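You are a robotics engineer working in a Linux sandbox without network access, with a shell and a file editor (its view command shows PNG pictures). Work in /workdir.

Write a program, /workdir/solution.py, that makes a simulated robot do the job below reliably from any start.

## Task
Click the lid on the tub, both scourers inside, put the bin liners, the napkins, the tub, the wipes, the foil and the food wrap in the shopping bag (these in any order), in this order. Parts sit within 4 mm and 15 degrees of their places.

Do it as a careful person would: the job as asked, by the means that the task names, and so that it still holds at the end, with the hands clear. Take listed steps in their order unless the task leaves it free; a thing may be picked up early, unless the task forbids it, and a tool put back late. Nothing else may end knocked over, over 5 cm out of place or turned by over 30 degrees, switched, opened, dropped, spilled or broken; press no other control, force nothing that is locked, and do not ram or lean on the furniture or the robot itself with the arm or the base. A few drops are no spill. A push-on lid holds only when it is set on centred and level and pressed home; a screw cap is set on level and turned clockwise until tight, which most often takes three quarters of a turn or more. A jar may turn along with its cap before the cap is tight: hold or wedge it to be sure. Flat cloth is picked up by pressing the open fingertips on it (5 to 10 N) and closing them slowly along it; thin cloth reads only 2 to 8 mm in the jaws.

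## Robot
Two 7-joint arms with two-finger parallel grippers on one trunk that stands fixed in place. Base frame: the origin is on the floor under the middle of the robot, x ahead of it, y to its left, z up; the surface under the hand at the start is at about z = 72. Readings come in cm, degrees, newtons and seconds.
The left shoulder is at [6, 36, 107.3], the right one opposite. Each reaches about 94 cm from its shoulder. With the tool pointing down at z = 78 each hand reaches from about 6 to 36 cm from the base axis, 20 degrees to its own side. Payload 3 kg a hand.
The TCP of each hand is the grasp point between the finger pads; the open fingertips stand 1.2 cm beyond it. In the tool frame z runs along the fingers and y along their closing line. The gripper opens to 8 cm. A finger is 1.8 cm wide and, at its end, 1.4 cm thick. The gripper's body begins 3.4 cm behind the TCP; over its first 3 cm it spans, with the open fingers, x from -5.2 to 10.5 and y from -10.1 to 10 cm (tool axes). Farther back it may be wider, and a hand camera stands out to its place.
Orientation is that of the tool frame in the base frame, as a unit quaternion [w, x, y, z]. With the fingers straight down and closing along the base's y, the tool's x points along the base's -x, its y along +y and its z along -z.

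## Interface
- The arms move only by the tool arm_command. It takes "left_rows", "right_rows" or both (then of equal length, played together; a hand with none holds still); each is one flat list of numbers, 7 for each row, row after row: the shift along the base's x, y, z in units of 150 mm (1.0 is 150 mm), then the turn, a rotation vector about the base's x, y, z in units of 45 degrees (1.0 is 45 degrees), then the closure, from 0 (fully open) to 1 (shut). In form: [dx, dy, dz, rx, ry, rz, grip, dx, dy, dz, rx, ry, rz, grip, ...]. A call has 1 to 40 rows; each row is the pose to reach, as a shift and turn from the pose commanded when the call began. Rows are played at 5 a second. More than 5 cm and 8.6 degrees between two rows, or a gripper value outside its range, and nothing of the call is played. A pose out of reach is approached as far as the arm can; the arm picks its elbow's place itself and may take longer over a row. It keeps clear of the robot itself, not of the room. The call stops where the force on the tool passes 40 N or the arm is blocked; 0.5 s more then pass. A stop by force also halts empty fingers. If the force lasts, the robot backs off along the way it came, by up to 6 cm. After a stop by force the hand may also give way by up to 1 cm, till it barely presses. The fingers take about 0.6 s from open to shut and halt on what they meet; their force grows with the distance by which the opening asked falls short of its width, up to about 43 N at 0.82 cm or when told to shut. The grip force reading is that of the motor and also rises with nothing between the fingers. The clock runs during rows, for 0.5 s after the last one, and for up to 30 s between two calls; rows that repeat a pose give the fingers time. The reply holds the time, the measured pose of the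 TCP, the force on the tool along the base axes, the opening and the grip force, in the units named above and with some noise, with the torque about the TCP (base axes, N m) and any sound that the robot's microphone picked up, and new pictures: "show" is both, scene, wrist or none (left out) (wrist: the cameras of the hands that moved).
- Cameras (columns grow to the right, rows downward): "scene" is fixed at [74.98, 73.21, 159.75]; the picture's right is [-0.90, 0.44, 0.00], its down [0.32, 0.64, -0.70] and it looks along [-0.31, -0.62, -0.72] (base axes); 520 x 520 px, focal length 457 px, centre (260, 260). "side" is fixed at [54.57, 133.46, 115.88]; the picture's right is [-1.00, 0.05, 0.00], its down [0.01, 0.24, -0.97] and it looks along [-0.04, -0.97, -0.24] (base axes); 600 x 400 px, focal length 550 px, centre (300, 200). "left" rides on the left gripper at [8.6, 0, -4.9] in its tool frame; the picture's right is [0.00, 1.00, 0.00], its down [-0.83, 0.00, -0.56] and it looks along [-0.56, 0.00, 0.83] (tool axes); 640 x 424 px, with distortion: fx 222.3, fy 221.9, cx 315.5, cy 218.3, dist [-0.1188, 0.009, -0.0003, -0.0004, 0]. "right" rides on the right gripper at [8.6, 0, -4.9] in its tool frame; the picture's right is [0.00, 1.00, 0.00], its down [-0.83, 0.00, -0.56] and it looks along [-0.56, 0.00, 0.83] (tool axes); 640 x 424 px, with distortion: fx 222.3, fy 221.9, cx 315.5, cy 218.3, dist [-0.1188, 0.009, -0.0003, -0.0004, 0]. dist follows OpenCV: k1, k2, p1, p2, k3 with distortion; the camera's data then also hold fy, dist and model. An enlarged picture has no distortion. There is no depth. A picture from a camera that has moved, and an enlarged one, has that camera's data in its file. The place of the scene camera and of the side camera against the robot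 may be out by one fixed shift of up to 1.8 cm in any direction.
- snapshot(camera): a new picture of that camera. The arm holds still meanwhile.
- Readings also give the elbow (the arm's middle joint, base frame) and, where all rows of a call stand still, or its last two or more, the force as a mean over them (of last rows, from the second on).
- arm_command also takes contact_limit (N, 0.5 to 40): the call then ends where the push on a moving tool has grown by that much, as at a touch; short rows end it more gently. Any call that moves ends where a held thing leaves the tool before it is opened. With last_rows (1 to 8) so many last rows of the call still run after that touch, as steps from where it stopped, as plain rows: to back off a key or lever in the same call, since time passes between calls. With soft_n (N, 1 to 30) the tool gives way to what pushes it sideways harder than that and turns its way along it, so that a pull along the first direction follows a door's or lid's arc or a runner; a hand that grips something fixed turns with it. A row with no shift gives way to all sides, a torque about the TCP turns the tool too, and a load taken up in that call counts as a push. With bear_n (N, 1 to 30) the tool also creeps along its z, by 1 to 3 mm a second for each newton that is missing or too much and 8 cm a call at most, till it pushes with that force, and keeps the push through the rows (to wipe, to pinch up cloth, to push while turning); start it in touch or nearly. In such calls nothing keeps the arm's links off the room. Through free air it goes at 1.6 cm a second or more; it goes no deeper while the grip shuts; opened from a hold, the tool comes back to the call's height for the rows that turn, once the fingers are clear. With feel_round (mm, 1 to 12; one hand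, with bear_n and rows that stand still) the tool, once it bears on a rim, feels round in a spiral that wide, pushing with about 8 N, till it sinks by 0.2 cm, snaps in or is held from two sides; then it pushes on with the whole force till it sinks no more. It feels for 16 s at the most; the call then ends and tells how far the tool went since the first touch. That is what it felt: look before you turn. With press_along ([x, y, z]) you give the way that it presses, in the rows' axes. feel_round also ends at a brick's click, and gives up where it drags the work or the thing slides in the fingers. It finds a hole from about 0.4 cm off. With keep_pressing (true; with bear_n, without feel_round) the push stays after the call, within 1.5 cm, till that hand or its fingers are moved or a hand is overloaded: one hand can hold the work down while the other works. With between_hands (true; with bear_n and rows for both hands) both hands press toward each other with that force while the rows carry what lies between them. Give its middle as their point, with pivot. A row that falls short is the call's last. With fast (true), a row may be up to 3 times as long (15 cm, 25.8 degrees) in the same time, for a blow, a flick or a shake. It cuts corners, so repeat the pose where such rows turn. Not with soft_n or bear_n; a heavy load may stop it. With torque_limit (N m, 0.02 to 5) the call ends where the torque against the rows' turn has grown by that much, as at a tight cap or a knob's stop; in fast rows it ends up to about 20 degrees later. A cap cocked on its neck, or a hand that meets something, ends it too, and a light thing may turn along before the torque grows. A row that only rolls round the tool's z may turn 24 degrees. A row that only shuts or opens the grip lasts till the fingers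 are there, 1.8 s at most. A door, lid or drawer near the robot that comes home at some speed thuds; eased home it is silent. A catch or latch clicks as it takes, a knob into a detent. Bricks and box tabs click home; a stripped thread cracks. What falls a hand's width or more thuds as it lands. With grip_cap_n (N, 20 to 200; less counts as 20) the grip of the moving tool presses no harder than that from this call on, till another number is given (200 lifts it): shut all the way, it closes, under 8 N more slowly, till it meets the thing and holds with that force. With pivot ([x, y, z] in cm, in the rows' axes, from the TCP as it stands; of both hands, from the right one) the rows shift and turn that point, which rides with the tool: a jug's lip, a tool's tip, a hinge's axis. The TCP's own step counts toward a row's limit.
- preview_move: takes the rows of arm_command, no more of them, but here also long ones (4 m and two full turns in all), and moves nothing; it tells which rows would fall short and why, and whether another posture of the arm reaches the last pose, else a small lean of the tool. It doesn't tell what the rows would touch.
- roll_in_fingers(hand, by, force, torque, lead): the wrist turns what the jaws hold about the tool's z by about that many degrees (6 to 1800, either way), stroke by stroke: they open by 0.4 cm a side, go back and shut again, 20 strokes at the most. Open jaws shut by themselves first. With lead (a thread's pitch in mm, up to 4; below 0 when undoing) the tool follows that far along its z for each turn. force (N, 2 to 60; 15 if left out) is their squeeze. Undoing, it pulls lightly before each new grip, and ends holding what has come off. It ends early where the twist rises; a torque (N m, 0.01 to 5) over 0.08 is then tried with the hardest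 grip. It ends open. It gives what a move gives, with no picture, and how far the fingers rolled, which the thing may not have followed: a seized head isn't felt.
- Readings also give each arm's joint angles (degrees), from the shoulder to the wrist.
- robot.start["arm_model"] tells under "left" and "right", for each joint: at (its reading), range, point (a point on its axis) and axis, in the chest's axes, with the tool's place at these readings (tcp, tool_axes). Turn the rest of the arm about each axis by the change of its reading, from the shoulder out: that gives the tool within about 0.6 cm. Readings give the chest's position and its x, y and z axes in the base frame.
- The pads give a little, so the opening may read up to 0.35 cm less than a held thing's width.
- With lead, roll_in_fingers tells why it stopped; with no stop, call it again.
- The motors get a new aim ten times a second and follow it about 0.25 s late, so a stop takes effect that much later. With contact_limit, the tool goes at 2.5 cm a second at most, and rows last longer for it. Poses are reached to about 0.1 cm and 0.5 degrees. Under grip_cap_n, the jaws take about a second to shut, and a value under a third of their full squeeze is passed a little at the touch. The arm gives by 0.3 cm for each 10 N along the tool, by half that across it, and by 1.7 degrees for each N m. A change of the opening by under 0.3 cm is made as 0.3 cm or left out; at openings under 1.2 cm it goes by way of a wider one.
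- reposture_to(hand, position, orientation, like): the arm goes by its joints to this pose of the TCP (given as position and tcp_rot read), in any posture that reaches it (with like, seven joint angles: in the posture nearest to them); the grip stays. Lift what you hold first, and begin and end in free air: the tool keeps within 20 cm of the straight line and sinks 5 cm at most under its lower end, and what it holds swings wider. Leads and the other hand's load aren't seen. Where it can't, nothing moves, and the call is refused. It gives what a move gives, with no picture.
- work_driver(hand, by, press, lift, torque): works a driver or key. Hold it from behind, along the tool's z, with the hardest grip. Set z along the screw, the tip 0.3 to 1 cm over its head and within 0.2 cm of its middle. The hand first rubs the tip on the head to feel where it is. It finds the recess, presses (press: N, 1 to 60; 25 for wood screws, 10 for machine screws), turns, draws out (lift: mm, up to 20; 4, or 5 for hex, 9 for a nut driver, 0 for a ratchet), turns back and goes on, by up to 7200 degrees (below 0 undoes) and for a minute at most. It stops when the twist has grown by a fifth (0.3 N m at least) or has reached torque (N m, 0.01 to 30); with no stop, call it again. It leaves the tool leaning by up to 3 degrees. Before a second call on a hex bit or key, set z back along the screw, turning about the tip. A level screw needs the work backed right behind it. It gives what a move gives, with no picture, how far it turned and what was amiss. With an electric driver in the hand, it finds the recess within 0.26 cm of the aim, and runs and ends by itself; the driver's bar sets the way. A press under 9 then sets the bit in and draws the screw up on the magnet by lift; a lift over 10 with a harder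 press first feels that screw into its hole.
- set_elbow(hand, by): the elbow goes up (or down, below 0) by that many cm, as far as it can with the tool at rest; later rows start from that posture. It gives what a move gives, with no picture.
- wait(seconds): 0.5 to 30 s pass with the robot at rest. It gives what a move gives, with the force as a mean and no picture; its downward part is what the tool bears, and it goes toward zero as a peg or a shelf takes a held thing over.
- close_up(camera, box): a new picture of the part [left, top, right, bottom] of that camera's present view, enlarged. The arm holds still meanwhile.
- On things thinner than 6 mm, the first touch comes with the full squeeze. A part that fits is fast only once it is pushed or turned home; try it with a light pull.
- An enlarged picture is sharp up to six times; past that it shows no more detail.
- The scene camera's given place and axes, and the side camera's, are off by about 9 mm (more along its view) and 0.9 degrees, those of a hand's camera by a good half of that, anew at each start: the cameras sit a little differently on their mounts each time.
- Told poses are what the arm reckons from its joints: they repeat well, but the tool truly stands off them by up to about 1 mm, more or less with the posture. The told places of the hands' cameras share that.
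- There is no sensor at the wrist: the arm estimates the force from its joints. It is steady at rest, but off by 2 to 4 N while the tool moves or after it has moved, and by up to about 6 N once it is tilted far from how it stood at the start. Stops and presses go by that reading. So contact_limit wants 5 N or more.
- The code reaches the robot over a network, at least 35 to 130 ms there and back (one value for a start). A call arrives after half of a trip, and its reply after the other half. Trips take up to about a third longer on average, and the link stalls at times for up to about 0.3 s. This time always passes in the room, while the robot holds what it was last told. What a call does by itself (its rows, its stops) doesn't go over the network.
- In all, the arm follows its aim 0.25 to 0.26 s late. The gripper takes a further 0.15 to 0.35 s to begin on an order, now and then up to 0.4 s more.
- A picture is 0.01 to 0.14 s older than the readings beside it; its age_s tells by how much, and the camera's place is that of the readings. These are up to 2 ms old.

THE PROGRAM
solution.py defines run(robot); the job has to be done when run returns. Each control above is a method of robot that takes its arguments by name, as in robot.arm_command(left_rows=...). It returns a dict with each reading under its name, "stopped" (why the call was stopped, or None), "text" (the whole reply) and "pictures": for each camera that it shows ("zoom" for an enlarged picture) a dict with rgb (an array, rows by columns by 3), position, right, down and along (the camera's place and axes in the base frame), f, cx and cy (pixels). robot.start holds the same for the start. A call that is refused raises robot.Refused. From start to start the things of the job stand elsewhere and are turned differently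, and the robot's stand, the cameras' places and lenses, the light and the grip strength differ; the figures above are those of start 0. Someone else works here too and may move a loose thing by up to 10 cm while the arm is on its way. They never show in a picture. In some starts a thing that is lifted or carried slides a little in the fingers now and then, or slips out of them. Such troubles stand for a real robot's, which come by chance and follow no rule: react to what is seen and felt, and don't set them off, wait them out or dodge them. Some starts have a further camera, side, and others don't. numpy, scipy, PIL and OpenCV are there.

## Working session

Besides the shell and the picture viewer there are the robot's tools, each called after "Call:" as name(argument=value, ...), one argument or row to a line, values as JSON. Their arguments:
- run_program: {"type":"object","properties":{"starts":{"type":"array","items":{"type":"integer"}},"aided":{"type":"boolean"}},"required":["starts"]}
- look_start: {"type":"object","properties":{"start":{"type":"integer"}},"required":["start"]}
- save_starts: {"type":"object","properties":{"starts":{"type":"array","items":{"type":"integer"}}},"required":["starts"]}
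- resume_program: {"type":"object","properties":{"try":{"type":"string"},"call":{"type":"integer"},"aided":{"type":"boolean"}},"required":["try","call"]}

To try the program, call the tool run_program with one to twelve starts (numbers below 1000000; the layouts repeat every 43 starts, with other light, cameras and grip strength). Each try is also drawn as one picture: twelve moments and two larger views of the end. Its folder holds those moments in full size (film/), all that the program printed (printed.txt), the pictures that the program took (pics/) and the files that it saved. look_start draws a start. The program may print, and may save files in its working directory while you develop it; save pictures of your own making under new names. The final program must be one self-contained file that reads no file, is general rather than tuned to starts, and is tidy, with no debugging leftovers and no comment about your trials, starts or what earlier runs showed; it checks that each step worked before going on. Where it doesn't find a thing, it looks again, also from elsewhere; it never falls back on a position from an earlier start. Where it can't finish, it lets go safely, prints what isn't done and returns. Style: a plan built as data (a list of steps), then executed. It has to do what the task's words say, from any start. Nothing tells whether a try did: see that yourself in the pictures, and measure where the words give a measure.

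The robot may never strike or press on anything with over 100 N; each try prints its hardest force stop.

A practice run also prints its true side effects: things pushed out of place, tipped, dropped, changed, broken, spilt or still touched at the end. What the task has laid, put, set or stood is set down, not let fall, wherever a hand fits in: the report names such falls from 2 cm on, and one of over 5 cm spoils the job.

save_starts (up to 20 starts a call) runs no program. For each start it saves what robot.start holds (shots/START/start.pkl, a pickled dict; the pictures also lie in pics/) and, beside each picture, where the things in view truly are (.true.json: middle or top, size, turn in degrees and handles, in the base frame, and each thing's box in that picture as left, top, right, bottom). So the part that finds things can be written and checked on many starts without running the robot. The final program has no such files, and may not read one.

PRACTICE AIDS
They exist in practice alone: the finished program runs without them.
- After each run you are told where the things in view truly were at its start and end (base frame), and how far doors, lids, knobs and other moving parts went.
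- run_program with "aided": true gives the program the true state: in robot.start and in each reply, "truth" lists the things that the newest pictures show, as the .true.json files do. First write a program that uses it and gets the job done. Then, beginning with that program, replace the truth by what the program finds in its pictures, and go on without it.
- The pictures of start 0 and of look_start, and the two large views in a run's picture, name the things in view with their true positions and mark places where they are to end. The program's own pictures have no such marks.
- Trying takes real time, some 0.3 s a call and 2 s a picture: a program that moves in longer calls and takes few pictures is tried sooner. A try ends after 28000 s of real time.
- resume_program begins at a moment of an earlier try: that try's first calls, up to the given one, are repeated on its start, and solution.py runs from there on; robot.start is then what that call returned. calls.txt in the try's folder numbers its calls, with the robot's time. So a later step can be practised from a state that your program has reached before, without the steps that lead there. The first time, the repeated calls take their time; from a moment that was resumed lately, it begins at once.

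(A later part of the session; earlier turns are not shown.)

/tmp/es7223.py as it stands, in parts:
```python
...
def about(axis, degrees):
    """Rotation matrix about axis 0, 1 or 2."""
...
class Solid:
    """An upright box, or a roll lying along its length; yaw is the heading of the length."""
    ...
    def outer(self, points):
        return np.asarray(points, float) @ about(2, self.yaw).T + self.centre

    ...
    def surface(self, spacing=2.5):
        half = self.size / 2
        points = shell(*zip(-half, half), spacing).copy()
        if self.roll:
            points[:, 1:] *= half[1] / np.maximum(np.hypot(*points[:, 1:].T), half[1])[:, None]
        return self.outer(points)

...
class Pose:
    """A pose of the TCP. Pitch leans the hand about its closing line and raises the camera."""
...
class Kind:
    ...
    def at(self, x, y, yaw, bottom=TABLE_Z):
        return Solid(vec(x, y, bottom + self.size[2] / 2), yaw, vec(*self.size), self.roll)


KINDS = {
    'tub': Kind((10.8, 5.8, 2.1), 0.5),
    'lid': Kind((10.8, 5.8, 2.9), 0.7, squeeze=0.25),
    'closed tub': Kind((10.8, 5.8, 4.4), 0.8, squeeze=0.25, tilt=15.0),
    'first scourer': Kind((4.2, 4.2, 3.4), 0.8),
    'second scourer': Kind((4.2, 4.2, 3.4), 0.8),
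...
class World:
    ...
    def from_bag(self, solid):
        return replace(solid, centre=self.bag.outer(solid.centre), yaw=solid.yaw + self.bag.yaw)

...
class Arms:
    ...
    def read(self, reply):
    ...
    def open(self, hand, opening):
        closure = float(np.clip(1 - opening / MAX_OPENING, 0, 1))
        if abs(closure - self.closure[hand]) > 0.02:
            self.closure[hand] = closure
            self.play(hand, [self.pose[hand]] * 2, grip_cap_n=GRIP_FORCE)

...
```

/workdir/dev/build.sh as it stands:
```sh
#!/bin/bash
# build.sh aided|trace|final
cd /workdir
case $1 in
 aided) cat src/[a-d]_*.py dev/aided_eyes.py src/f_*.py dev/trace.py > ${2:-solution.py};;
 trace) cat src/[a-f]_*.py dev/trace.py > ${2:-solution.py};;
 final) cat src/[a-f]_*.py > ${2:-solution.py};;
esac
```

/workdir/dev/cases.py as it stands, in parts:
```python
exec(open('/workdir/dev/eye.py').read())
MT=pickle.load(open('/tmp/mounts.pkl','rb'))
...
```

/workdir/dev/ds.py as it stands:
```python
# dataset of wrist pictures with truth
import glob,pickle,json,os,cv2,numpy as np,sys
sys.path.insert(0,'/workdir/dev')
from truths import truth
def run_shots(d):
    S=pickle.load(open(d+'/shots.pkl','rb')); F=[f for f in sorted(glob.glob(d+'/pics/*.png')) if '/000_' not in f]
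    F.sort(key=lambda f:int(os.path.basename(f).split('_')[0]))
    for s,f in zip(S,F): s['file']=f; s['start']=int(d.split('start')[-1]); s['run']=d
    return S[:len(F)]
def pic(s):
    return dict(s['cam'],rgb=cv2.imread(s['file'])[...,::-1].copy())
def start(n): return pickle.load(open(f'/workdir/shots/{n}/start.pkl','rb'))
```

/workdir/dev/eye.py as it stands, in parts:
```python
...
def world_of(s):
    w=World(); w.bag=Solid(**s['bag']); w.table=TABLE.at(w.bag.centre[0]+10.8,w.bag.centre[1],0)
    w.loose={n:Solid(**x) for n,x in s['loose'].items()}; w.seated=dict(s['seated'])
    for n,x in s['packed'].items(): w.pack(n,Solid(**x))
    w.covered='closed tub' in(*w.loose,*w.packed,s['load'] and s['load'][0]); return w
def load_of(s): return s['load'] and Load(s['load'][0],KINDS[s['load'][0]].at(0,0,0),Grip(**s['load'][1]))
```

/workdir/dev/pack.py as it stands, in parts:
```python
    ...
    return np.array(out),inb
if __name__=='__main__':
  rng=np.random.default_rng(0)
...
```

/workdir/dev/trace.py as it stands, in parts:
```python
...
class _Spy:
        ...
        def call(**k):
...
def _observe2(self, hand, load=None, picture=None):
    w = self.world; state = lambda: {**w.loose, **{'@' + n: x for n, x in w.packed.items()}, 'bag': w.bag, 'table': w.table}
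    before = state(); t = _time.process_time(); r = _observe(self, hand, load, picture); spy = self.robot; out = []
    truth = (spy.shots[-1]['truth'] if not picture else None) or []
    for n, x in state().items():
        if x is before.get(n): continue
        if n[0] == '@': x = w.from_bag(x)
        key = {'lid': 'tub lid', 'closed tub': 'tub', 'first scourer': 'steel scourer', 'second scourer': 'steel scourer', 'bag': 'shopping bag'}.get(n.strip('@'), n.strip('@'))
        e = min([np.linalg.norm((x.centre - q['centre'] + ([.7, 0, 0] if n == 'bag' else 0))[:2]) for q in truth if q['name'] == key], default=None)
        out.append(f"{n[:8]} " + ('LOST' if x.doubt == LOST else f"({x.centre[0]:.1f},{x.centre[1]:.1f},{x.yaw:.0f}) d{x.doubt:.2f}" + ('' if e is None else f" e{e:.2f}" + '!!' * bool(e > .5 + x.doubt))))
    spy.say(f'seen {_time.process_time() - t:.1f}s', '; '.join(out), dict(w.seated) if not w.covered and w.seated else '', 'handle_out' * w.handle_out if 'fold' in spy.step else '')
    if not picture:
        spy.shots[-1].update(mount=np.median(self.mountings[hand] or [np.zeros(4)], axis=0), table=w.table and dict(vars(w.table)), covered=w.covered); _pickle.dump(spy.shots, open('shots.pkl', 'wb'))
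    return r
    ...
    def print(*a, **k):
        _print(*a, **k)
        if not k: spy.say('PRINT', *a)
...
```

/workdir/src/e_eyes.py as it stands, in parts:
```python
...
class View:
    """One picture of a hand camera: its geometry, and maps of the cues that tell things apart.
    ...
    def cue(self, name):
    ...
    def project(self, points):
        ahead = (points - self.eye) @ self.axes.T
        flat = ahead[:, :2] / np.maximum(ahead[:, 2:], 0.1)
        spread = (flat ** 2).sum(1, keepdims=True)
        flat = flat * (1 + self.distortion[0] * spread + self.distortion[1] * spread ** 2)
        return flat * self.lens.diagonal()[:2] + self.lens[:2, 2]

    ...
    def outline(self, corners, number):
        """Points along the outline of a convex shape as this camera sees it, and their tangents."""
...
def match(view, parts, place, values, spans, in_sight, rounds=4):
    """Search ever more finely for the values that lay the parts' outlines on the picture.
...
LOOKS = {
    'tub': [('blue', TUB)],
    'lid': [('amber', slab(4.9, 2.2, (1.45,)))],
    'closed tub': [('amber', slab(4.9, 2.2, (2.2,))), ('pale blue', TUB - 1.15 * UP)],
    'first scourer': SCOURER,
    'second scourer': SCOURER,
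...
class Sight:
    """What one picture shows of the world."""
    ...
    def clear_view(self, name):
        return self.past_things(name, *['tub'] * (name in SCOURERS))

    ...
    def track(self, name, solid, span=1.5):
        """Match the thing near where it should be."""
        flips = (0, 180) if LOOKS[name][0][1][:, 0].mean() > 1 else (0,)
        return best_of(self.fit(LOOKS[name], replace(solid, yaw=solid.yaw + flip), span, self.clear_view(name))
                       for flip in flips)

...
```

```bash
cd /workdir; sed -i "s/'handle_out' \* w.handle_out/'handle_out' * bool(w.handle_out)/" dev/trace.py; cat > dev/lg.sh <<'E'
#!/bin/bash
# lg.sh run_start [from-call] [to-call]: the log without plain moves
awk -v a=${2:-0} -v b=${3:-99999} '{n=substr($1,2)+0} n>=a && n<=b' /workdir/runs/${1/_/_start}/log.txt | if [ -z "$ALL" ]; then awk '!($3=="l"||$3=="r") || /stopped|heard/'; else cat; fi | cut -c1-${W:-230}
E
chmod +x dev/lg.sh; dev/lg.sh 039_8
```

```text
#0 t=0 ===== survey []
#0 t=0 seen 1.0s table (57.9,1.1,-0) d0.59  
#0 t=0 seen 2.4s lid (50.1,40.7,89) d0.72; bin line (63.7,40.4,33) d0.76; napkins (73.4,-14.0,49) d0.47; wipes (55.4,-36.5,56) d0.44; foil (36.0,-40.0,-84) d0.44; food wra (43.6,-29.6,-87) d0.38; bag (46.5,1.1,-0) d0.30  
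#1 t=0 viewpoint 0.0s right [ 46.1 -31.9 112.1] y0 p0 r0
#4 t=7.5 seen 0.7s napkins (73.7,-14.2,49) d0.54 e0.23; wipes (55.5,-36.6,56) d0.36 e0.37; foil (36.1,-40.2,-85) d0.32 e0.15; food wra (43.7,-29.6,-87) d0.31 e0.17  
#5 t=7.5 viewpoint 0.0s left [ 46.4  34.1 112.1] y-0 p0 r0
#8 t=12.7 seen 0.9s lid (50.4,41.0,91) d0.34 e0.39; bin line (64.2,40.7,33) d0.41 e0.45; tub (44.1,28.5,-0) d0.33 e0.32; first sc (61.2,23.0,-0) d0.41 e0.26; second s (33.5,42.8,-5) d0.32 e0.13  
#8 t=12.7 ===== seat_scourer [1]
#10 t=12.7 transfer 0.3s first scourer left c0.7 [61.2 23.  74.6] y-90 p0 r0 o6.8 0.0 step[0. 0.]
#12 t=17.6 seen 1.6s tub (43.8,28.5,-0) d0.30 e0.05; first sc (60.9,23.2,2) d0.24 e0.31  
#14 t=17.6 transfer 0.2s first scourer left c0.8 [60.9 23.2 74.6] y-90 p0 r0 o6.8 0.0 step[0. 0.]
#16 t=21.4 seen 1.3s tub (43.9,28.7,0) d0.27 e0.19; first sc (61.1,23.3,2) d0.16 e0.08  
#18 t=21.4 transfer 0.2s first scourer left c0.3 [61.1 23.3 74.6] y-90 p0 r0 o6.8 0.0 step[0. 0.]
#26 t=35.0 placement 0.0s first scourer left c0.2 [46.3 28.7 75.5] y0 p0 r0 o6.8 0.0 step[0. 0.]
#29 t=40.3 seen 0.2s lid (50.4,41.1,91) d0.29 e0.36; bin line (64.2,40.9,33) d0.51 e0.46; tub (44.1,28.6,0) d0.24 e0.27; second s (33.4,42.9,-5) d0.27 e0.02  
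#30 t=40.3 placement 0.0s first scourer left c0.2 [46.4 28.6 75.5] y0 p0 r0 o6.8 0.0 step[0. 0.]
#32 t=42.5 seen 1.0s lid (50.1,41.0,92) d0.27 e0.13; tub (43.8,28.6,0) d0.15 e0.08  
#33 t=42.5 placement 0.0s first scourer left c0.1 [46.2 28.6 75.5] y0 p0 r0 o6.8 0.0 step[0. 0.]
#40 t=52.5 seen 0.8s lid (50.1,41.1,91) d0.27 e0.12; tub (43.8,28.6,0) d0.16 e0.10; second s (33.6,42.7,-6) d0.29 e0.24 {'first scourer': 1} 
#40 t=52.5 ===== seat_scourer [2]
#42 t=52.5 transfer 0.5s second scourer left c0.9 [33.6 42.7 74.6] y0 p15 r0 o6.8 0.0 step[0. 0.]
#44 t=55.9 seen 0.4s second s (33.4,42.9,-7) d0.16 e0.01 {'first scourer': 1} 
#46 t=55.9 transfer 0.1s second scourer left c0.8 [33.4 42.9 74.6] y0 p15 r0 o6.8 0.0 step[0. 0.]
#53 t=66.8 placement 0.0s second scourer left c0.2 [41.4 28.6 75.5] y0 p15 r0 o6.8 0.0 step[0. 0.]
#55 t=69.3 seen 0.7s  {'first scourer': 1} 
#56 t=69.3 placement 0.0s second scourer left c0.1 [41.4 28.6 75.5] y0 p15 r0 o6.8 0.0 step[0. 0.]
#63 t=79.5 seen 0.7s tub (43.8,28.6,-0) d0.18 e0.06 {'first scourer': 1, 'second scourer': -1} 
#63 t=79.5 ===== set_lid_on []
#65 t=79.5 transfer 0.1s lid left c0.9 [50.1 41.1 74.2] y91 p15 r0 o8.0 0.0 step[0. 0.]
#67 t=84.0 seen 0.4s lid (50.1,41.1,91) d0.16 e0.17; bin line (63.7,40.8,34) d0.23 e0.06; tub (43.9,28.9,-0) d0.17 e0.34 {'first scourer': 1, 'second scourer': -1} 
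#69 t=84.0 transfer 0.0s lid left c0.9 [50.1 41.1 74.2] y91 p15 r0 o8.0 0.0 step[0. 0.]
#78 t=96.9 placement 0.0s lid left c0.2 [44.2 28.9 76.3] y-0 p15 r0 o8.0 0.0 step[0. 0.]
#80 t=100.4 seen 0.7s  {'first scourer': 1, 'second scourer': -1} 
#81 t=100.4 placement 0.0s lid left c0.0 [44.2 28.9 76.3] y-0 p15 r0 o8.0 0.0 step[0. 0.]
#88 t=109.9 seen 1.2s closed t LOST  
#88 t=109.9 ===== click_lid []
#90 t=113.0 viewpoint 0.0s left [ 35.4  28.9 105.1] y0 p0 r0
#92 t=115.3 seen 0.7s   
#93 t=115.3 viewpoint 0.0s left [ 43.9  37.4 105.1] y-90 p0 r0
#95 t=120.3 seen 0.5s bin line (63.4,40.8,35) d0.33 e0.31; closed t (43.8,28.8,0) d0.32 e0.21  
#98 t=124.4 seen 1.1s   
#101 t=127.5 seen 0.9s closed t LOST  
#103 t=130.2 viewpoint 0.0s left [ 52.3  28.8 105.1] y-180 p0 r0
#105 t=131.8 seen 0.9s bin line (63.4,40.8,35) d0.29 e0.28; closed t (43.7,29.1,-4) d0.32 e0.52  
#108 t=134.2 seen 1.1s   
#111 t=137.4 seen 0.8s closed t LOST  
#113 t=140.2 viewpoint 0.0s left [ 52.2  29.1 105.1] y-180 p0 r0
#115 t=141.7 seen 0.9s bin line (63.4,40.9,35) d0.29 e0.28; closed t (43.7,29.2,-5) d0.32 e0.62  
#118 t=144.2 seen 1.1s   
#121 t=147.5 seen 1.0s closed t LOST  
#123 t=150.4 viewpoint 0.0s left [ 52.2  29.2 105.1] y-180 p0 r0
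#125 t=151.9 seen 0.9s bin line (63.4,40.8,35) d0.29 e0.30; closed t (43.7,29.1,-4) d0.32 e0.52  
#128 t=154.4 seen 1.2s   
#131 t=157.8 seen 1.1s closed t LOST  
#131 t=157.8 PRINT Setback: the place keeps changing
#131 t=157.8 ===== recover []
#133 t=161.1 seen 1.2s   
#133 t=161.1 ===== click_lid []
#134 t=161.1 viewpoint 0.0s left [ 52.2  29.1 105.1] y-180 p0 r0
#136 t=163.9 seen 0.9s bin line (63.5,40.8,35) d0.29 e0.21; closed t (43.8,29.2,-6) d0.32 e0.61  
#139 t=166.4 seen 1.2s   
#142 t=170.1 seen 1.2s closed t LOST  
#144 t=173.3 viewpoint 0.0s left [ 52.3  29.2 105.1] y-180 p0 r0
#146 t=174.8 seen 0.9s bin line (63.4,40.8,35) d0.29 e0.29; closed t (43.8,29.2,-5) d0.32 e0.59  
#149 t=177.3 seen 1.2s   
#152 t=180.9 seen 1.1s closed t LOST  
#154 t=184.2 viewpoint 0.0s left [ 52.3  29.2 105.1] y-180 p0 r0
#156 t=185.9 seen 0.9s bin line (63.4,40.8,35) d0.29 e0.31  
#157 t=185.9 viewpoint 0.0s left [ 43.8  37.7 105.1] y-90 p0 r0
#159 t=190.4 seen 0.5s bin line (63.3,40.7,35) d0.33 e0.45; closed t (43.8,28.7,-1) d0.32 e0.17  
#162 t=194.6 seen 0.5s bin line (63.8,40.9,33) d0.45 e0.09  
#165 t=197.3 seen 1.3s   
#180 t=221.5 l 18 [42.95, 28.75, 77.52] F [-1.1, -0.9, 4.3] w 3.08 ff 0.3 {'contact_limit': 24} heard: snap stopped in row 14 (left hand): the force on the tool changed by as much as was asked; the commanded pose now lies on the r
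#184 t=225.5 seen 1.1s closed t (43.2,28.7,-1) d0.16 e0.09  
#184 t=225.5 ===== fold_handle_out []
#186 t=228.5 viewpoint 0.0s left [ 48.3   1.1 112.1] y-0 p0 r0
```

```bash
cd /workdir; export OMP_NUM_THREADS=1; cat > dev/vis.py <<'E'
# vis.py name:run_start:call[:t] ... : picture crop | cues, with the outline tracked from the truth (red); for new-style runs
exec(open('/workdir/dev/eye.py').read())
def shot(d,k): return [s for s in run_shots('/workdir/runs/'+d.replace('_','_start')) if s['n']==int(k)][0]
def sight_of(s):
    w=world_of(s); w.table=Solid(**s['table']); v=View(pic(s),Pose(**s['pose']),s['mount']); return Sight(v,w,s['width'],load_of(s))
def truth_of(s,name,near=None):
    key={'second scourer':'first scourer','closed tub':'tub'}.get(name,name); C=[so for n,so in map(true_solid,s['truth'] or []) if n==key]
    if not C: return near
    so=min(C,key=lambda so:np.linalg.norm(so.centre-near.centre) if near else 0); return KINDS[name].at(*so.centre[:2],so.yaw,so.bottom)
if __name__=='__main__' and 'NOVIS' not in globals():
  L=[]
  for a in sys.argv[1:]:
    name,d,k=a.split(':'); s=shot(d,k); name=[n for n in KINDS if n.startswith(name)][0]; S=sight_of(s); v,w=S.view,S.world
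    old=w.loose.get(name) or (w.from_bag(w.packed[name]) if name in w.packed else None); so=truth_of(s,name,old); m=S.track(name,so)
    parts=[match(v,[p],lambda x:(about(2,m.solid.yaw),m.solid.centre),[0.],[1.],S.clear_view(name),1).score for p in LOOKS[name]]
    print(a,f'merit {m.merit:.2f} seen {m.seen:.2f} doubt {m.solid.doubt:.2f}',np.round(parts,2),'off',m.solid.centre-so.centre,'true',so.centre,so.yaw,'belief',old and old.centre)
    im=(np.clip(v.rgb*.6,0,1)**.8*255).astype(np.uint8)[...,::-1].copy(); ims=[im]+[cv2.cvtColor((np.clip(v.cue(c) if c not in('edge','dark','light') else v.light/3+.7,0,1)*255).astype(np.uint8),cv2.COLOR_GRAY2BGR) for c,_ in (LOOKS[name]*2)[:2]]
    uv=v.project(so.surface(3)).clip(0,[640,424]); lo,hi=uv.min(0),uv.max(0); r=int((hi-lo).max()*1.5+10); k=280/r; c=(lo+hi)/2; P=[]
    for x in ims:
        x=cv2.resize(cv2.getRectSubPix(x,(r,r),tuple(c)),(280,280),interpolation=cv2.INTER_CUBIC)
        for _,C in LOOKS[name]:
            for u in (v.project(v.outline(m.solid.outer(C),60)[0])-c)*k+140: cv2.circle(x,tuple(int(q) for q in u.clip(-9,999)),1,(0,0,255),-1)
        P.append(x)
    cv2.putText(P[0],f'{a} {m.merit:.2f}',(3,14),0,.5,(0,255,255),1); L.append(np.hstack(P))
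  while len(L)%2: L.append(L[0]*0)
  cv2.imwrite('/tmp/a.png',np.vstack([np.hstack(L[i:i+2]) for i in range(0,len(L),2)]))
E
python dev/vis.py closed:039_8:{88,92,95,98,101,105}
```

```text
closed:039_8:88 merit 0.23 seen 1.00 doubt 0.16 [0.04 0.8 ] off [-0.08 -0.02  0.  ] true [43.7  28.6  74.15] 180.0 belief [43.89 28.89 74.2 ]
closed:039_8:92 merit 0.46 seen 1.00 doubt 0.32 [0.82 0.3 ] off [1.13 0.47 0.  ] true [43.7  28.6  74.15] 180.0 belief [43.89 28.89 74.2 ]
closed:039_8:95 merit 0.65 seen 1.00 doubt 0.32 [0.79 0.57] off [0.19 0.09 0.  ] true [43.7  28.6  74.15] 180.0 belief [43.89 28.89 74.2 ]
closed:039_8:98 merit 0.48 seen 1.00 doubt 0.24 [0.81 0.35] off [0.14 0.71 0.  ] true [43.7  28.6  74.15] 180.0 belief [43.84 28.76 74.2 ]
closed:039_8:101 merit 0.32 seen 1.00 doubt 0.16 [0.78 0.12] off [-0.1   0.77  0.  ] true [43.7  28.6  74.15] 180.0 belief [43.84 28.76 74.2 ]
closed:039_8:105 merit 0.60 seen 1.00 doubt 0.32 [0.81 0.49] off [0.   0.62 0.  ] true [43.7  28.6  74.15] 180.0 belief [43.84 28.76 74.2 ]
```

View /tmp/a.png

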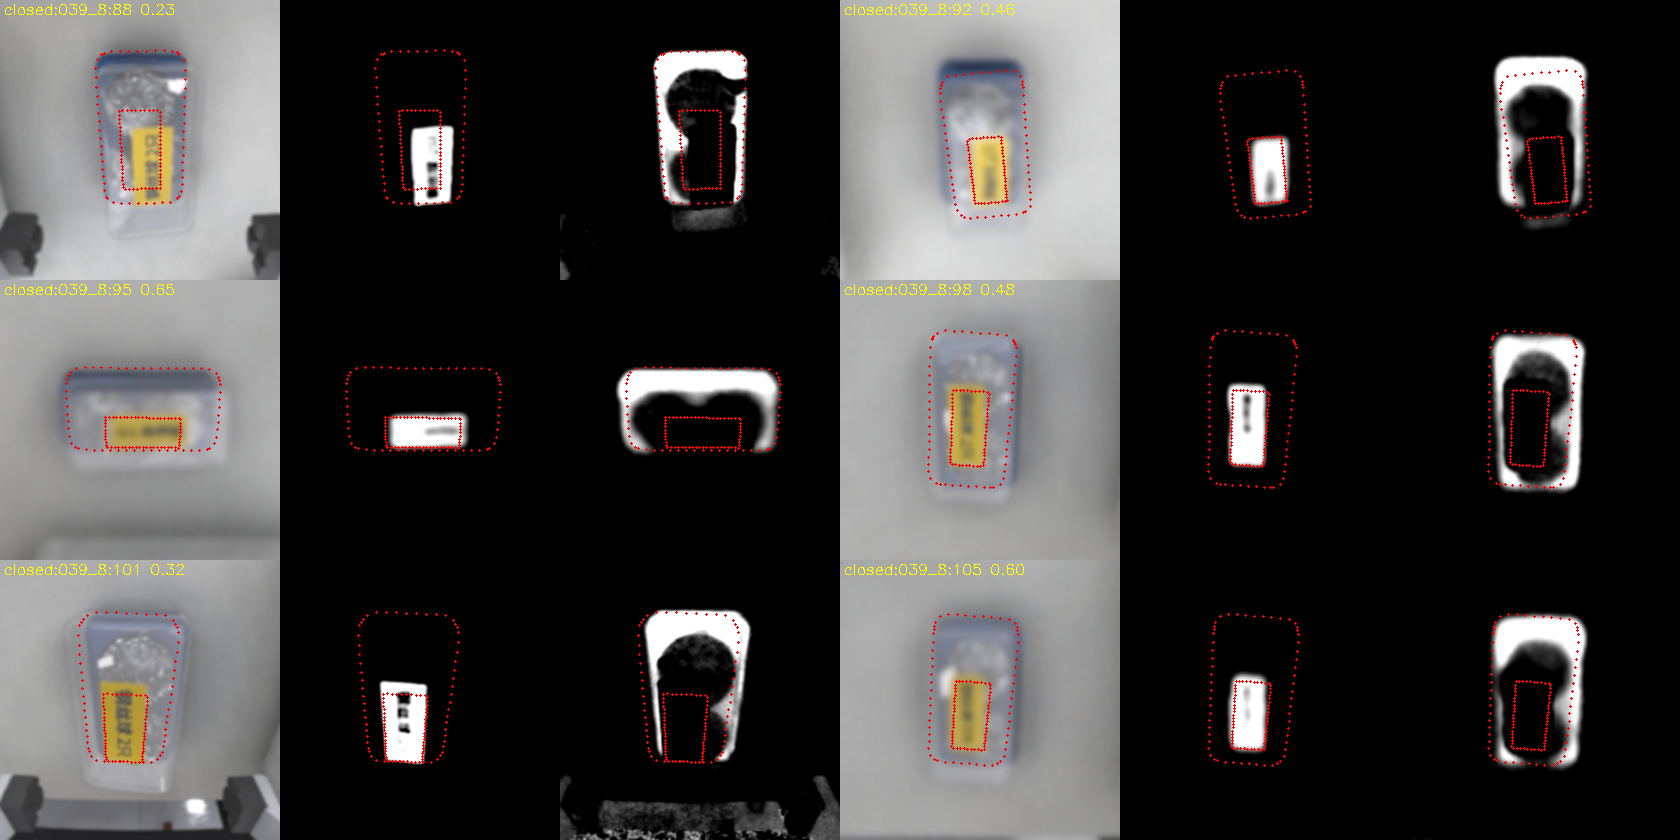

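```bash
cd /workdir; ls; wc -l src/* dev/trace.py; cat dev/build.sh; cat src/a_geometry.py src/b_world.py
```

```text
__pycache__
dev
pics
runs
shots
solution.py
src
start0
  213 src/a_geometry.py
  138 src/b_world.py
  396 src/c_planner.py
  147 src/d_arms.py
  465 src/e_eyes.py
  422 src/f_job.py
   71 dev/trace.py
 1852 total
#!/bin/bash
# build.sh aided|trace|final
cd /workdir
case $1 in
 aided) cat src/[a-d]_*.py dev/aided_eyes.py src/f_*.py dev/trace.py > ${2:-solution.py};;
 trace) cat src/[a-f]_*.py dev/trace.py > ${2:-solution.py};;
 final) cat src/[a-f]_*.py > ${2:-solution.py};;
esac
"""Close the scourer tub and pack the shopping bag.

Lengths are in cm, angles in degrees, forces in N, all in the robot's base frame.
"""
import heapq
import re
from collections import Counter
from dataclasses import dataclass, field, replace
from functools import lru_cache
from itertools import count, islice, product

import cv2
import numpy as np
from scipy import ndimage
from scipy.spatial.transform import Rotation

# --------------------------------------------------------------------------- shapes

TABLE_Z = 72.0
UP = np.array([0.0, 0.0, 1.0])
UNCHECKED = 1.0         # the doubt about a place that no picture has borne out yet
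LOST = np.inf


def vec(*values):
    return np.array(values, float)


def unit(v):
    return v / np.linalg.norm(v)


def about(axis, degrees):
    """Rotation matrix about axis 0, 1 or 2."""
    c, s = np.cos(np.radians(degrees)), np.sin(np.radians(degrees))
    i, j = (axis + 1) % 3, (axis + 2) % 3
    m = np.eye(3)
    m[i, i], m[i, j], m[j, i], m[j, j] = c, -s, s, c
    return m


def heading(yaw):
    return about(2, yaw)[:, 0]


def bearing(v):
    return np.degrees(np.arctan2(v[1], v[0]))


def nearest_turn(angle, to, period=360.0):
    return (angle - to + period / 2) % period - period / 2 + to


@lru_cache(maxsize=None)
def shell(xs, ys, zs, spacing):
    """Points on the surface of the box that spans the three ranges."""
    axes = [np.linspace(a, b, int(np.ceil(abs(b - a) / spacing)) + 1) for a, b in (xs, ys, zs)]
    points = np.array(list(product(*axes)))
    return points[((points == [xs[0], ys[0], zs[0]]) | (points == [xs[1], ys[1], zs[1]])).any(1)]


@dataclass(frozen=True, eq=False)
class Solid:
    """An upright box, or a roll lying along its length; yaw is the heading of the length."""
    centre: np.ndarray
    yaw: float
    size: np.ndarray
    roll: bool = False
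    doubt: float = UNCHECKED

    @property
    def bottom(self):
        return self.centre[2] - self.size[2] / 2

    @property
    def top(self):
        return self.centre[2] + self.size[2] / 2

    def shifted(self, by):
        return replace(self, centre=self.centre + by)

    def outer(self, points):
        return np.asarray(points, float) @ about(2, self.yaw).T + self.centre

    def inner(self, points):
        return (np.asarray(points, float) - self.centre) @ about(2, self.yaw)

    def surface(self, spacing=2.5):
        half = self.size / 2
        points = shell(*zip(-half, half), spacing).copy()
        if self.roll:
            points[:, 1:] *= half[1] / np.maximum(np.hypot(*points[:, 1:].T), half[1])[:, None]
        return self.outer(points)

    def distance(self, points):
        """Signed distance from each point to the surface."""
        q = np.abs(self.inner(points))
        if self.roll:
            q = np.stack([q[..., 0], np.hypot(q[..., 1], q[..., 2])], -1) - self.size[:2] / 2
        else:
            q = q - self.size / 2
        return np.linalg.norm(np.maximum(q, 0), axis=-1) + np.minimum(q.max(-1), 0)

    def hides(self, eye, points, margin=0.0):
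        """Whether the box round the solid lies between the eye and each point."""
        start = self.inner(eye)
        faces = np.multiply.outer((-1, 1), self.size / 2 + margin) - start
        crossings = faces[:, None] / (self.inner(points) - start + 1e-9)
        return crossings.min(0).max(1).clip(0) < crossings.max(0).min(1).clip(max=1)

    def height_at(self, points):
        """Height of the upper side under each point; 0 beside the solid."""
        q = np.abs(self.inner(points))
        half = self.size / 2
        rise = np.sqrt(np.maximum(half[1] ** 2 - q[:, 1] ** 2, 0)) if self.roll else half[2]
        return np.where((q[:, :2] < half[:2]).all(1), self.centre[2] + rise, 0.0)


def gap(points, solids):
    """Least distance from the points to any of the solids, counted up to 5 cm."""
    low, high = points.min(0) - 5.0, points.max(0) + 5.0
    near = [s for s in solids
            if np.linalg.norm(s.centre - s.centre.clip(low, high)) < np.linalg.norm(s.size) / 2]
    return min([5.0] + [solid.distance(points).min() for solid in near])


# --------------------------------------------------------------------------- the hand

FINGERS_DOWN = np.diag([-1.0, 1.0, -1.0])
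MAX_OPENING = 8.0
FINGERTIP = 1.2
CAMERA_AT = vec(8.6, 0.0, -4.9)
HAND_BODY = np.vstack([
    shell((-2.0, 2.0), (-10.1, 10.1), (-6.0, -3.4), 2.1),
    shell((-2.8, 2.8), (-10.1, 10.1), (-11.0, -6.5), 2.9),
    shell((-5.2, -3.0), (-1.8, 1.8), (-9.0, -5.0), 2.2),
    shell((7.3, 10.5), (-1.3, 1.3), (-8.0, -4.3), 2.0),
    shell((-2.8, 2.8), (-9.0, 9.0), (-15.0, -12.0), 3.0),
    shell((-4.0, 4.0), (-4.0, 4.0), (-24.0, -15.0), 4.0)])
FINGER = np.array([(x, y, z)
                   for z, ys in ((1.2, (0, 0.7, 1.45)), (0.4, (0, 1.45)), (-0.45, (0, 1.45)),
                                 (-1.3, (1.0, 2.0)), (-2.1, (1.2, 2.55)), (-3.4, (1.2, 2.55)))
                   for y in ys for x in (-0.9, 0.9)])
SHOULDERS = {'left': vec(6.0, 36.0, 107.3), 'right': vec(6.0, -36.0, 107.3)}
WRIST_MIDDLE = {'left': -45.0, 'right': 45.0}


@dataclass(frozen=True, eq=False)
class Pose:
    """A pose of the TCP. Pitch leans the hand about its closing line and raises the camera."""
    at: np.ndarray
    yaw: float
    pitch: float = 0.0
    roll: float = 0.0

    @property
    def axes(self):
        return about(2, self.yaw) @ about(0, self.roll) @ about(1, self.pitch) @ FINGERS_DOWN

    def shifted(self, by):
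        return replace(self, at=self.at + by)

    def raised(self, by):
        """The pose lifted square to its closing line."""
        return self.shifted(by * (about(2, self.yaw) @ about(0, self.roll))[:, 2])

    def level_with(self, z):
        return replace(self, at=vec(self.at[0], self.at[1], z))

    def towards(self, other, t):
        return Pose(*(a + t * (b - a) for a, b in zip(vars(self).values(), vars(other).values())))

    def away_from(self, other):
        """Distance and turn between two poses."""
        turn = vec(self.yaw - other.yaw, self.pitch - other.pitch, self.roll - other.roll)
        return np.linalg.norm(self.at - other.at), np.linalg.norm(turn)

    def is_near(self, other, distance, turn):
        return all(np.less(self.away_from(other), (distance, turn)))

    def fingers(self, opening):
        finger = FINGER + [0, opening / 2, 0]
        return np.vstack([finger, finger * [1, -1, 1]]) @ self.axes.T + self.at

    def wrist(self, hand):
        """Centre of the wrist, and the way from the shoulder to it across the tool."""
        along = self.axes[:, 2]
        flange = self.at - 21.0 * along
        out = flange - SHOULDERS[hand]
        out = unit(out - along * (out @ along))
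        return flange - 8.8 * out, out

    def body(self, hand):
        centre, out = self.wrist(hand)
        along = self.axes[:, 2]
        housing = centre + np.array(list(product((-5, 0, 5), (-5, 0, 5), (4.5,)))) @ [
            out, np.cross(along, out), along]
        return np.vstack([HAND_BODY @ self.axes.T + self.at, housing])

    def twist(self, hand):
        """How far the last joint is turned from the middle of its range."""
        out, axes = self.wrist(hand)[1], self.axes
        return nearest_turn(np.degrees(np.arctan2(-out @ axes[:, 1], -out @ axes[:, 0])) - WRIST_MIDDLE[hand], 0)

    def wound(self, hand):
        """The same pose, with its yaw counted the way the last joint can turn."""
        yaw = bearing(self.at - SHOULDERS[hand]) + WRIST_MIDDLE[hand] + self.twist(hand)
        return replace(self, yaw=nearest_turn(self.yaw, yaw))

    def strain(self, hand):
        """0 for an easy pose, over 1 for one that the arm cannot take."""
        stretch = np.linalg.norm(self.wrist(hand)[0] - SHOULDERS[hand])
        return max(0.0, (stretch - 62.0) / 9.3, (26.0 - stretch) / 6.5, (abs(self.twist(hand)) - 120.0) / 34.0)


# --------------------------------------------------------------------------- the things

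@dataclass(frozen=True)
class Kind:
    size: tuple
    depth: float            # how far under its top the TCP takes it
    roll: bool = False
    squeeze: float = None   # how far the jaws press into a thing that gives
    tilt: float = 0.0       # how far off level it is carried

    def at(self, x, y, yaw, bottom=TABLE_Z):
        return Solid(vec(x, y, bottom + self.size[2] / 2), yaw, vec(*self.size), self.roll)


KINDS = {
    'tub': Kind((10.8, 5.8, 2.1), 0.5),
    'lid': Kind((10.8, 5.8, 2.9), 0.7, squeeze=0.25),
    'closed tub': Kind((10.8, 5.8, 4.4), 0.8, squeeze=0.25, tilt=15.0),
    'first scourer': Kind((4.2, 4.2, 3.4), 0.8),
    'second scourer': Kind((4.2, 4.2, 3.4), 0.8),
    'bin liners': Kind((8.5, 5.2, 5.2), 2.0, roll=True),
    'napkins': Kind((11.0, 5.6, 4.2), 1.4, squeeze=1.2),
    'wipes': Kind((12.7, 5.9, 3.3), 1.3, squeeze=1.2),
    'foil': Kind((21.5, 4.2, 4.2), 0.9),
    'food wrap': Kind((21.0, 4.2, 4.2), 1.5, roll=True),
}
SCOURERS = ('first scourer', 'second scourer')
POCKET_OFFSET = 2.38        # of each pocket from the middle of the tub
POCKET_FLOOR = 0.4
TABLE = Kind((55.0, 120.0, 0.0), 0.0)
BAG = Kind((22.0, 32.0, 18.0), 0.0)
BAG_FLOOR = 0.3
HANDLE_SIZE = vec(13.6, 14.4, 6.0)
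TRAVEL_Z = 98.0
# A slot is x, y and heading in the bag's frame, and the height of its layer. The hand is nearly
# as wide as the bag, so the things lie crosswise in three layers about the middle.
SLOTS = {
    'food wrap': (0.5, -6.9, 39, 0.0),
    'bin liners': (-2.8, 8.0, 44, 0.0),
    'foil': (0.0, 0.8, 42, 0.0),
    'closed tub': (-3.0, -4.4, 157, 4.2),
    'napkins': (4.1, 2.5, 0, 4.2),
    'wipes': (0.2, -0.2, 48, 8.6),
}


class Setback(Exception):
    """Something went wrong that another try may put right."""


@dataclass
class World:
    """What the robot believes about the table."""
    table: Solid = None
    bag: Solid = None
    loose: dict = field(default_factory=dict)       # things on the table
    packed: dict = field(default_factory=dict)      # things in the bag, in the bag's frame
    seated: dict = field(default_factory=dict)      # scourers in the tub: -1 or 1, the end
    covered: bool = False                           # whether the lid lies on the tub
    handle_out: bool = False                        # whether the bag's opening is free

    def knows(self, name):
        return name in self.loose and self.loose[name].doubt < LOST

    def lose(self, name, near):
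        """The thing is to be looked for; till it is found, its last place is kept clear of."""
        self.loose[name] = replace(KINDS[name].at(*near.centre[:2], near.yaw), doubt=LOST)

    def cover(self):
        tub = self.loose.pop('tub')
        self.loose['closed tub'] = KINDS['closed tub'].at(*tub.centre[:2], tub.yaw)
        self.covered = True

    def uncover(self):
        whole = self.loose.pop('closed tub')
        self.lose('tub', whole)
        self.lose('lid', whole)
        self.covered = False

    def unbagged(self):
        """The names of the things that should be lying about or be in a hand."""
        merged = ('tub', 'lid') if self.covered else ('closed tub',)
        return [name for name in KINDS if name not in (*merged, *self.seated, *self.packed)]

    def pocket(self, end):
        """Where a scourer sits in that end of the tub."""
        tub = self.loose['tub']
        return KINDS[SCOURERS[0]].at(*tub.outer([end * POCKET_OFFSET, 0, 0])[:2], tub.yaw, tub.bottom + POCKET_FLOOR)

    def from_bag(self, solid):
        return replace(solid, centre=self.bag.outer(solid.centre), yaw=solid.yaw + self.bag.yaw)

    def pack(self, name, solid):
        self.packed[name] = replace(solid, centre=self.bag.inner(solid.centre),
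                                    yaw=solid.yaw - self.bag.yaw)

    def contents(self):
        return [self.from_bag(solid) for solid in self.packed.values()]

    def handles(self):
        """The room that the handles take when both hang outwards."""
        reach = (BAG.size[0] + HANDLE_SIZE[0]) / 2
        return [self.from_bag(Solid(vec(side * reach, 0, 7.5), 0.0, HANDLE_SIZE)) for side in (-1, 1)]

    def furniture(self):
        """The sill along the table's far edge and the window behind it, with a margin."""
        edge = self.table.size[0] / 2
        return [Solid(self.table.outer([edge + start + 20, 0, 0]), self.table.yaw, vec(40, 400, 2 * height))
                for start, height in ((-0.5, 5.7), (3.5, 150.0))]

    def others(self, *names):
        solids = [solid for name, solid in self.loose.items() if name not in names]
        if 'tub' in self.loose and 'tub' not in names:
            solids += [self.pocket(end) for end in self.seated.values()]
        return solids

    def obstacles(self, *names):
        return self.others(*names) + [replace(self.bag, size=self.bag.size + 0.6)] + self.furniture()

    def on_table(self, solid, margin):
        corners = self.table.inner(solid.surface(50.0))[:, :2]
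        return (np.abs(corners) < self.table.size[:2] / 2 - margin).all()

    def room_in_bag(self, points):
        """Least distance from the points under the rim to the bag's walls."""
        inside = self.bag.inner(points[points[:, 2] < self.bag.top + 0.5])
        return (self.bag.size[:2] / 2 - 0.1 - np.abs(inside[:, :2])).min(initial=5.0)

    def rested_in_bag(self, solid):
        """The solid lowered onto what is in the bag, and how far its middle is from tipping."""
        under = solid.outer(solid.size * shell((-0.5, 0.5), (-0.5, 0.5), (0.0, 0.0), 0.06))
        heights = np.max([np.full(len(under), TABLE_Z + BAG_FLOOR)]
                         + [other.height_at(under) for other in self.contents()], axis=0)
        support = cv2.convexHull(under[heights > heights.max() - 0.35, :2].astype(np.float32))
        margin = cv2.pointPolygonTest(support, tuple(solid.centre[:2]), True)
        return solid.shifted(UP * (heights.max() - solid.bottom)), margin
```

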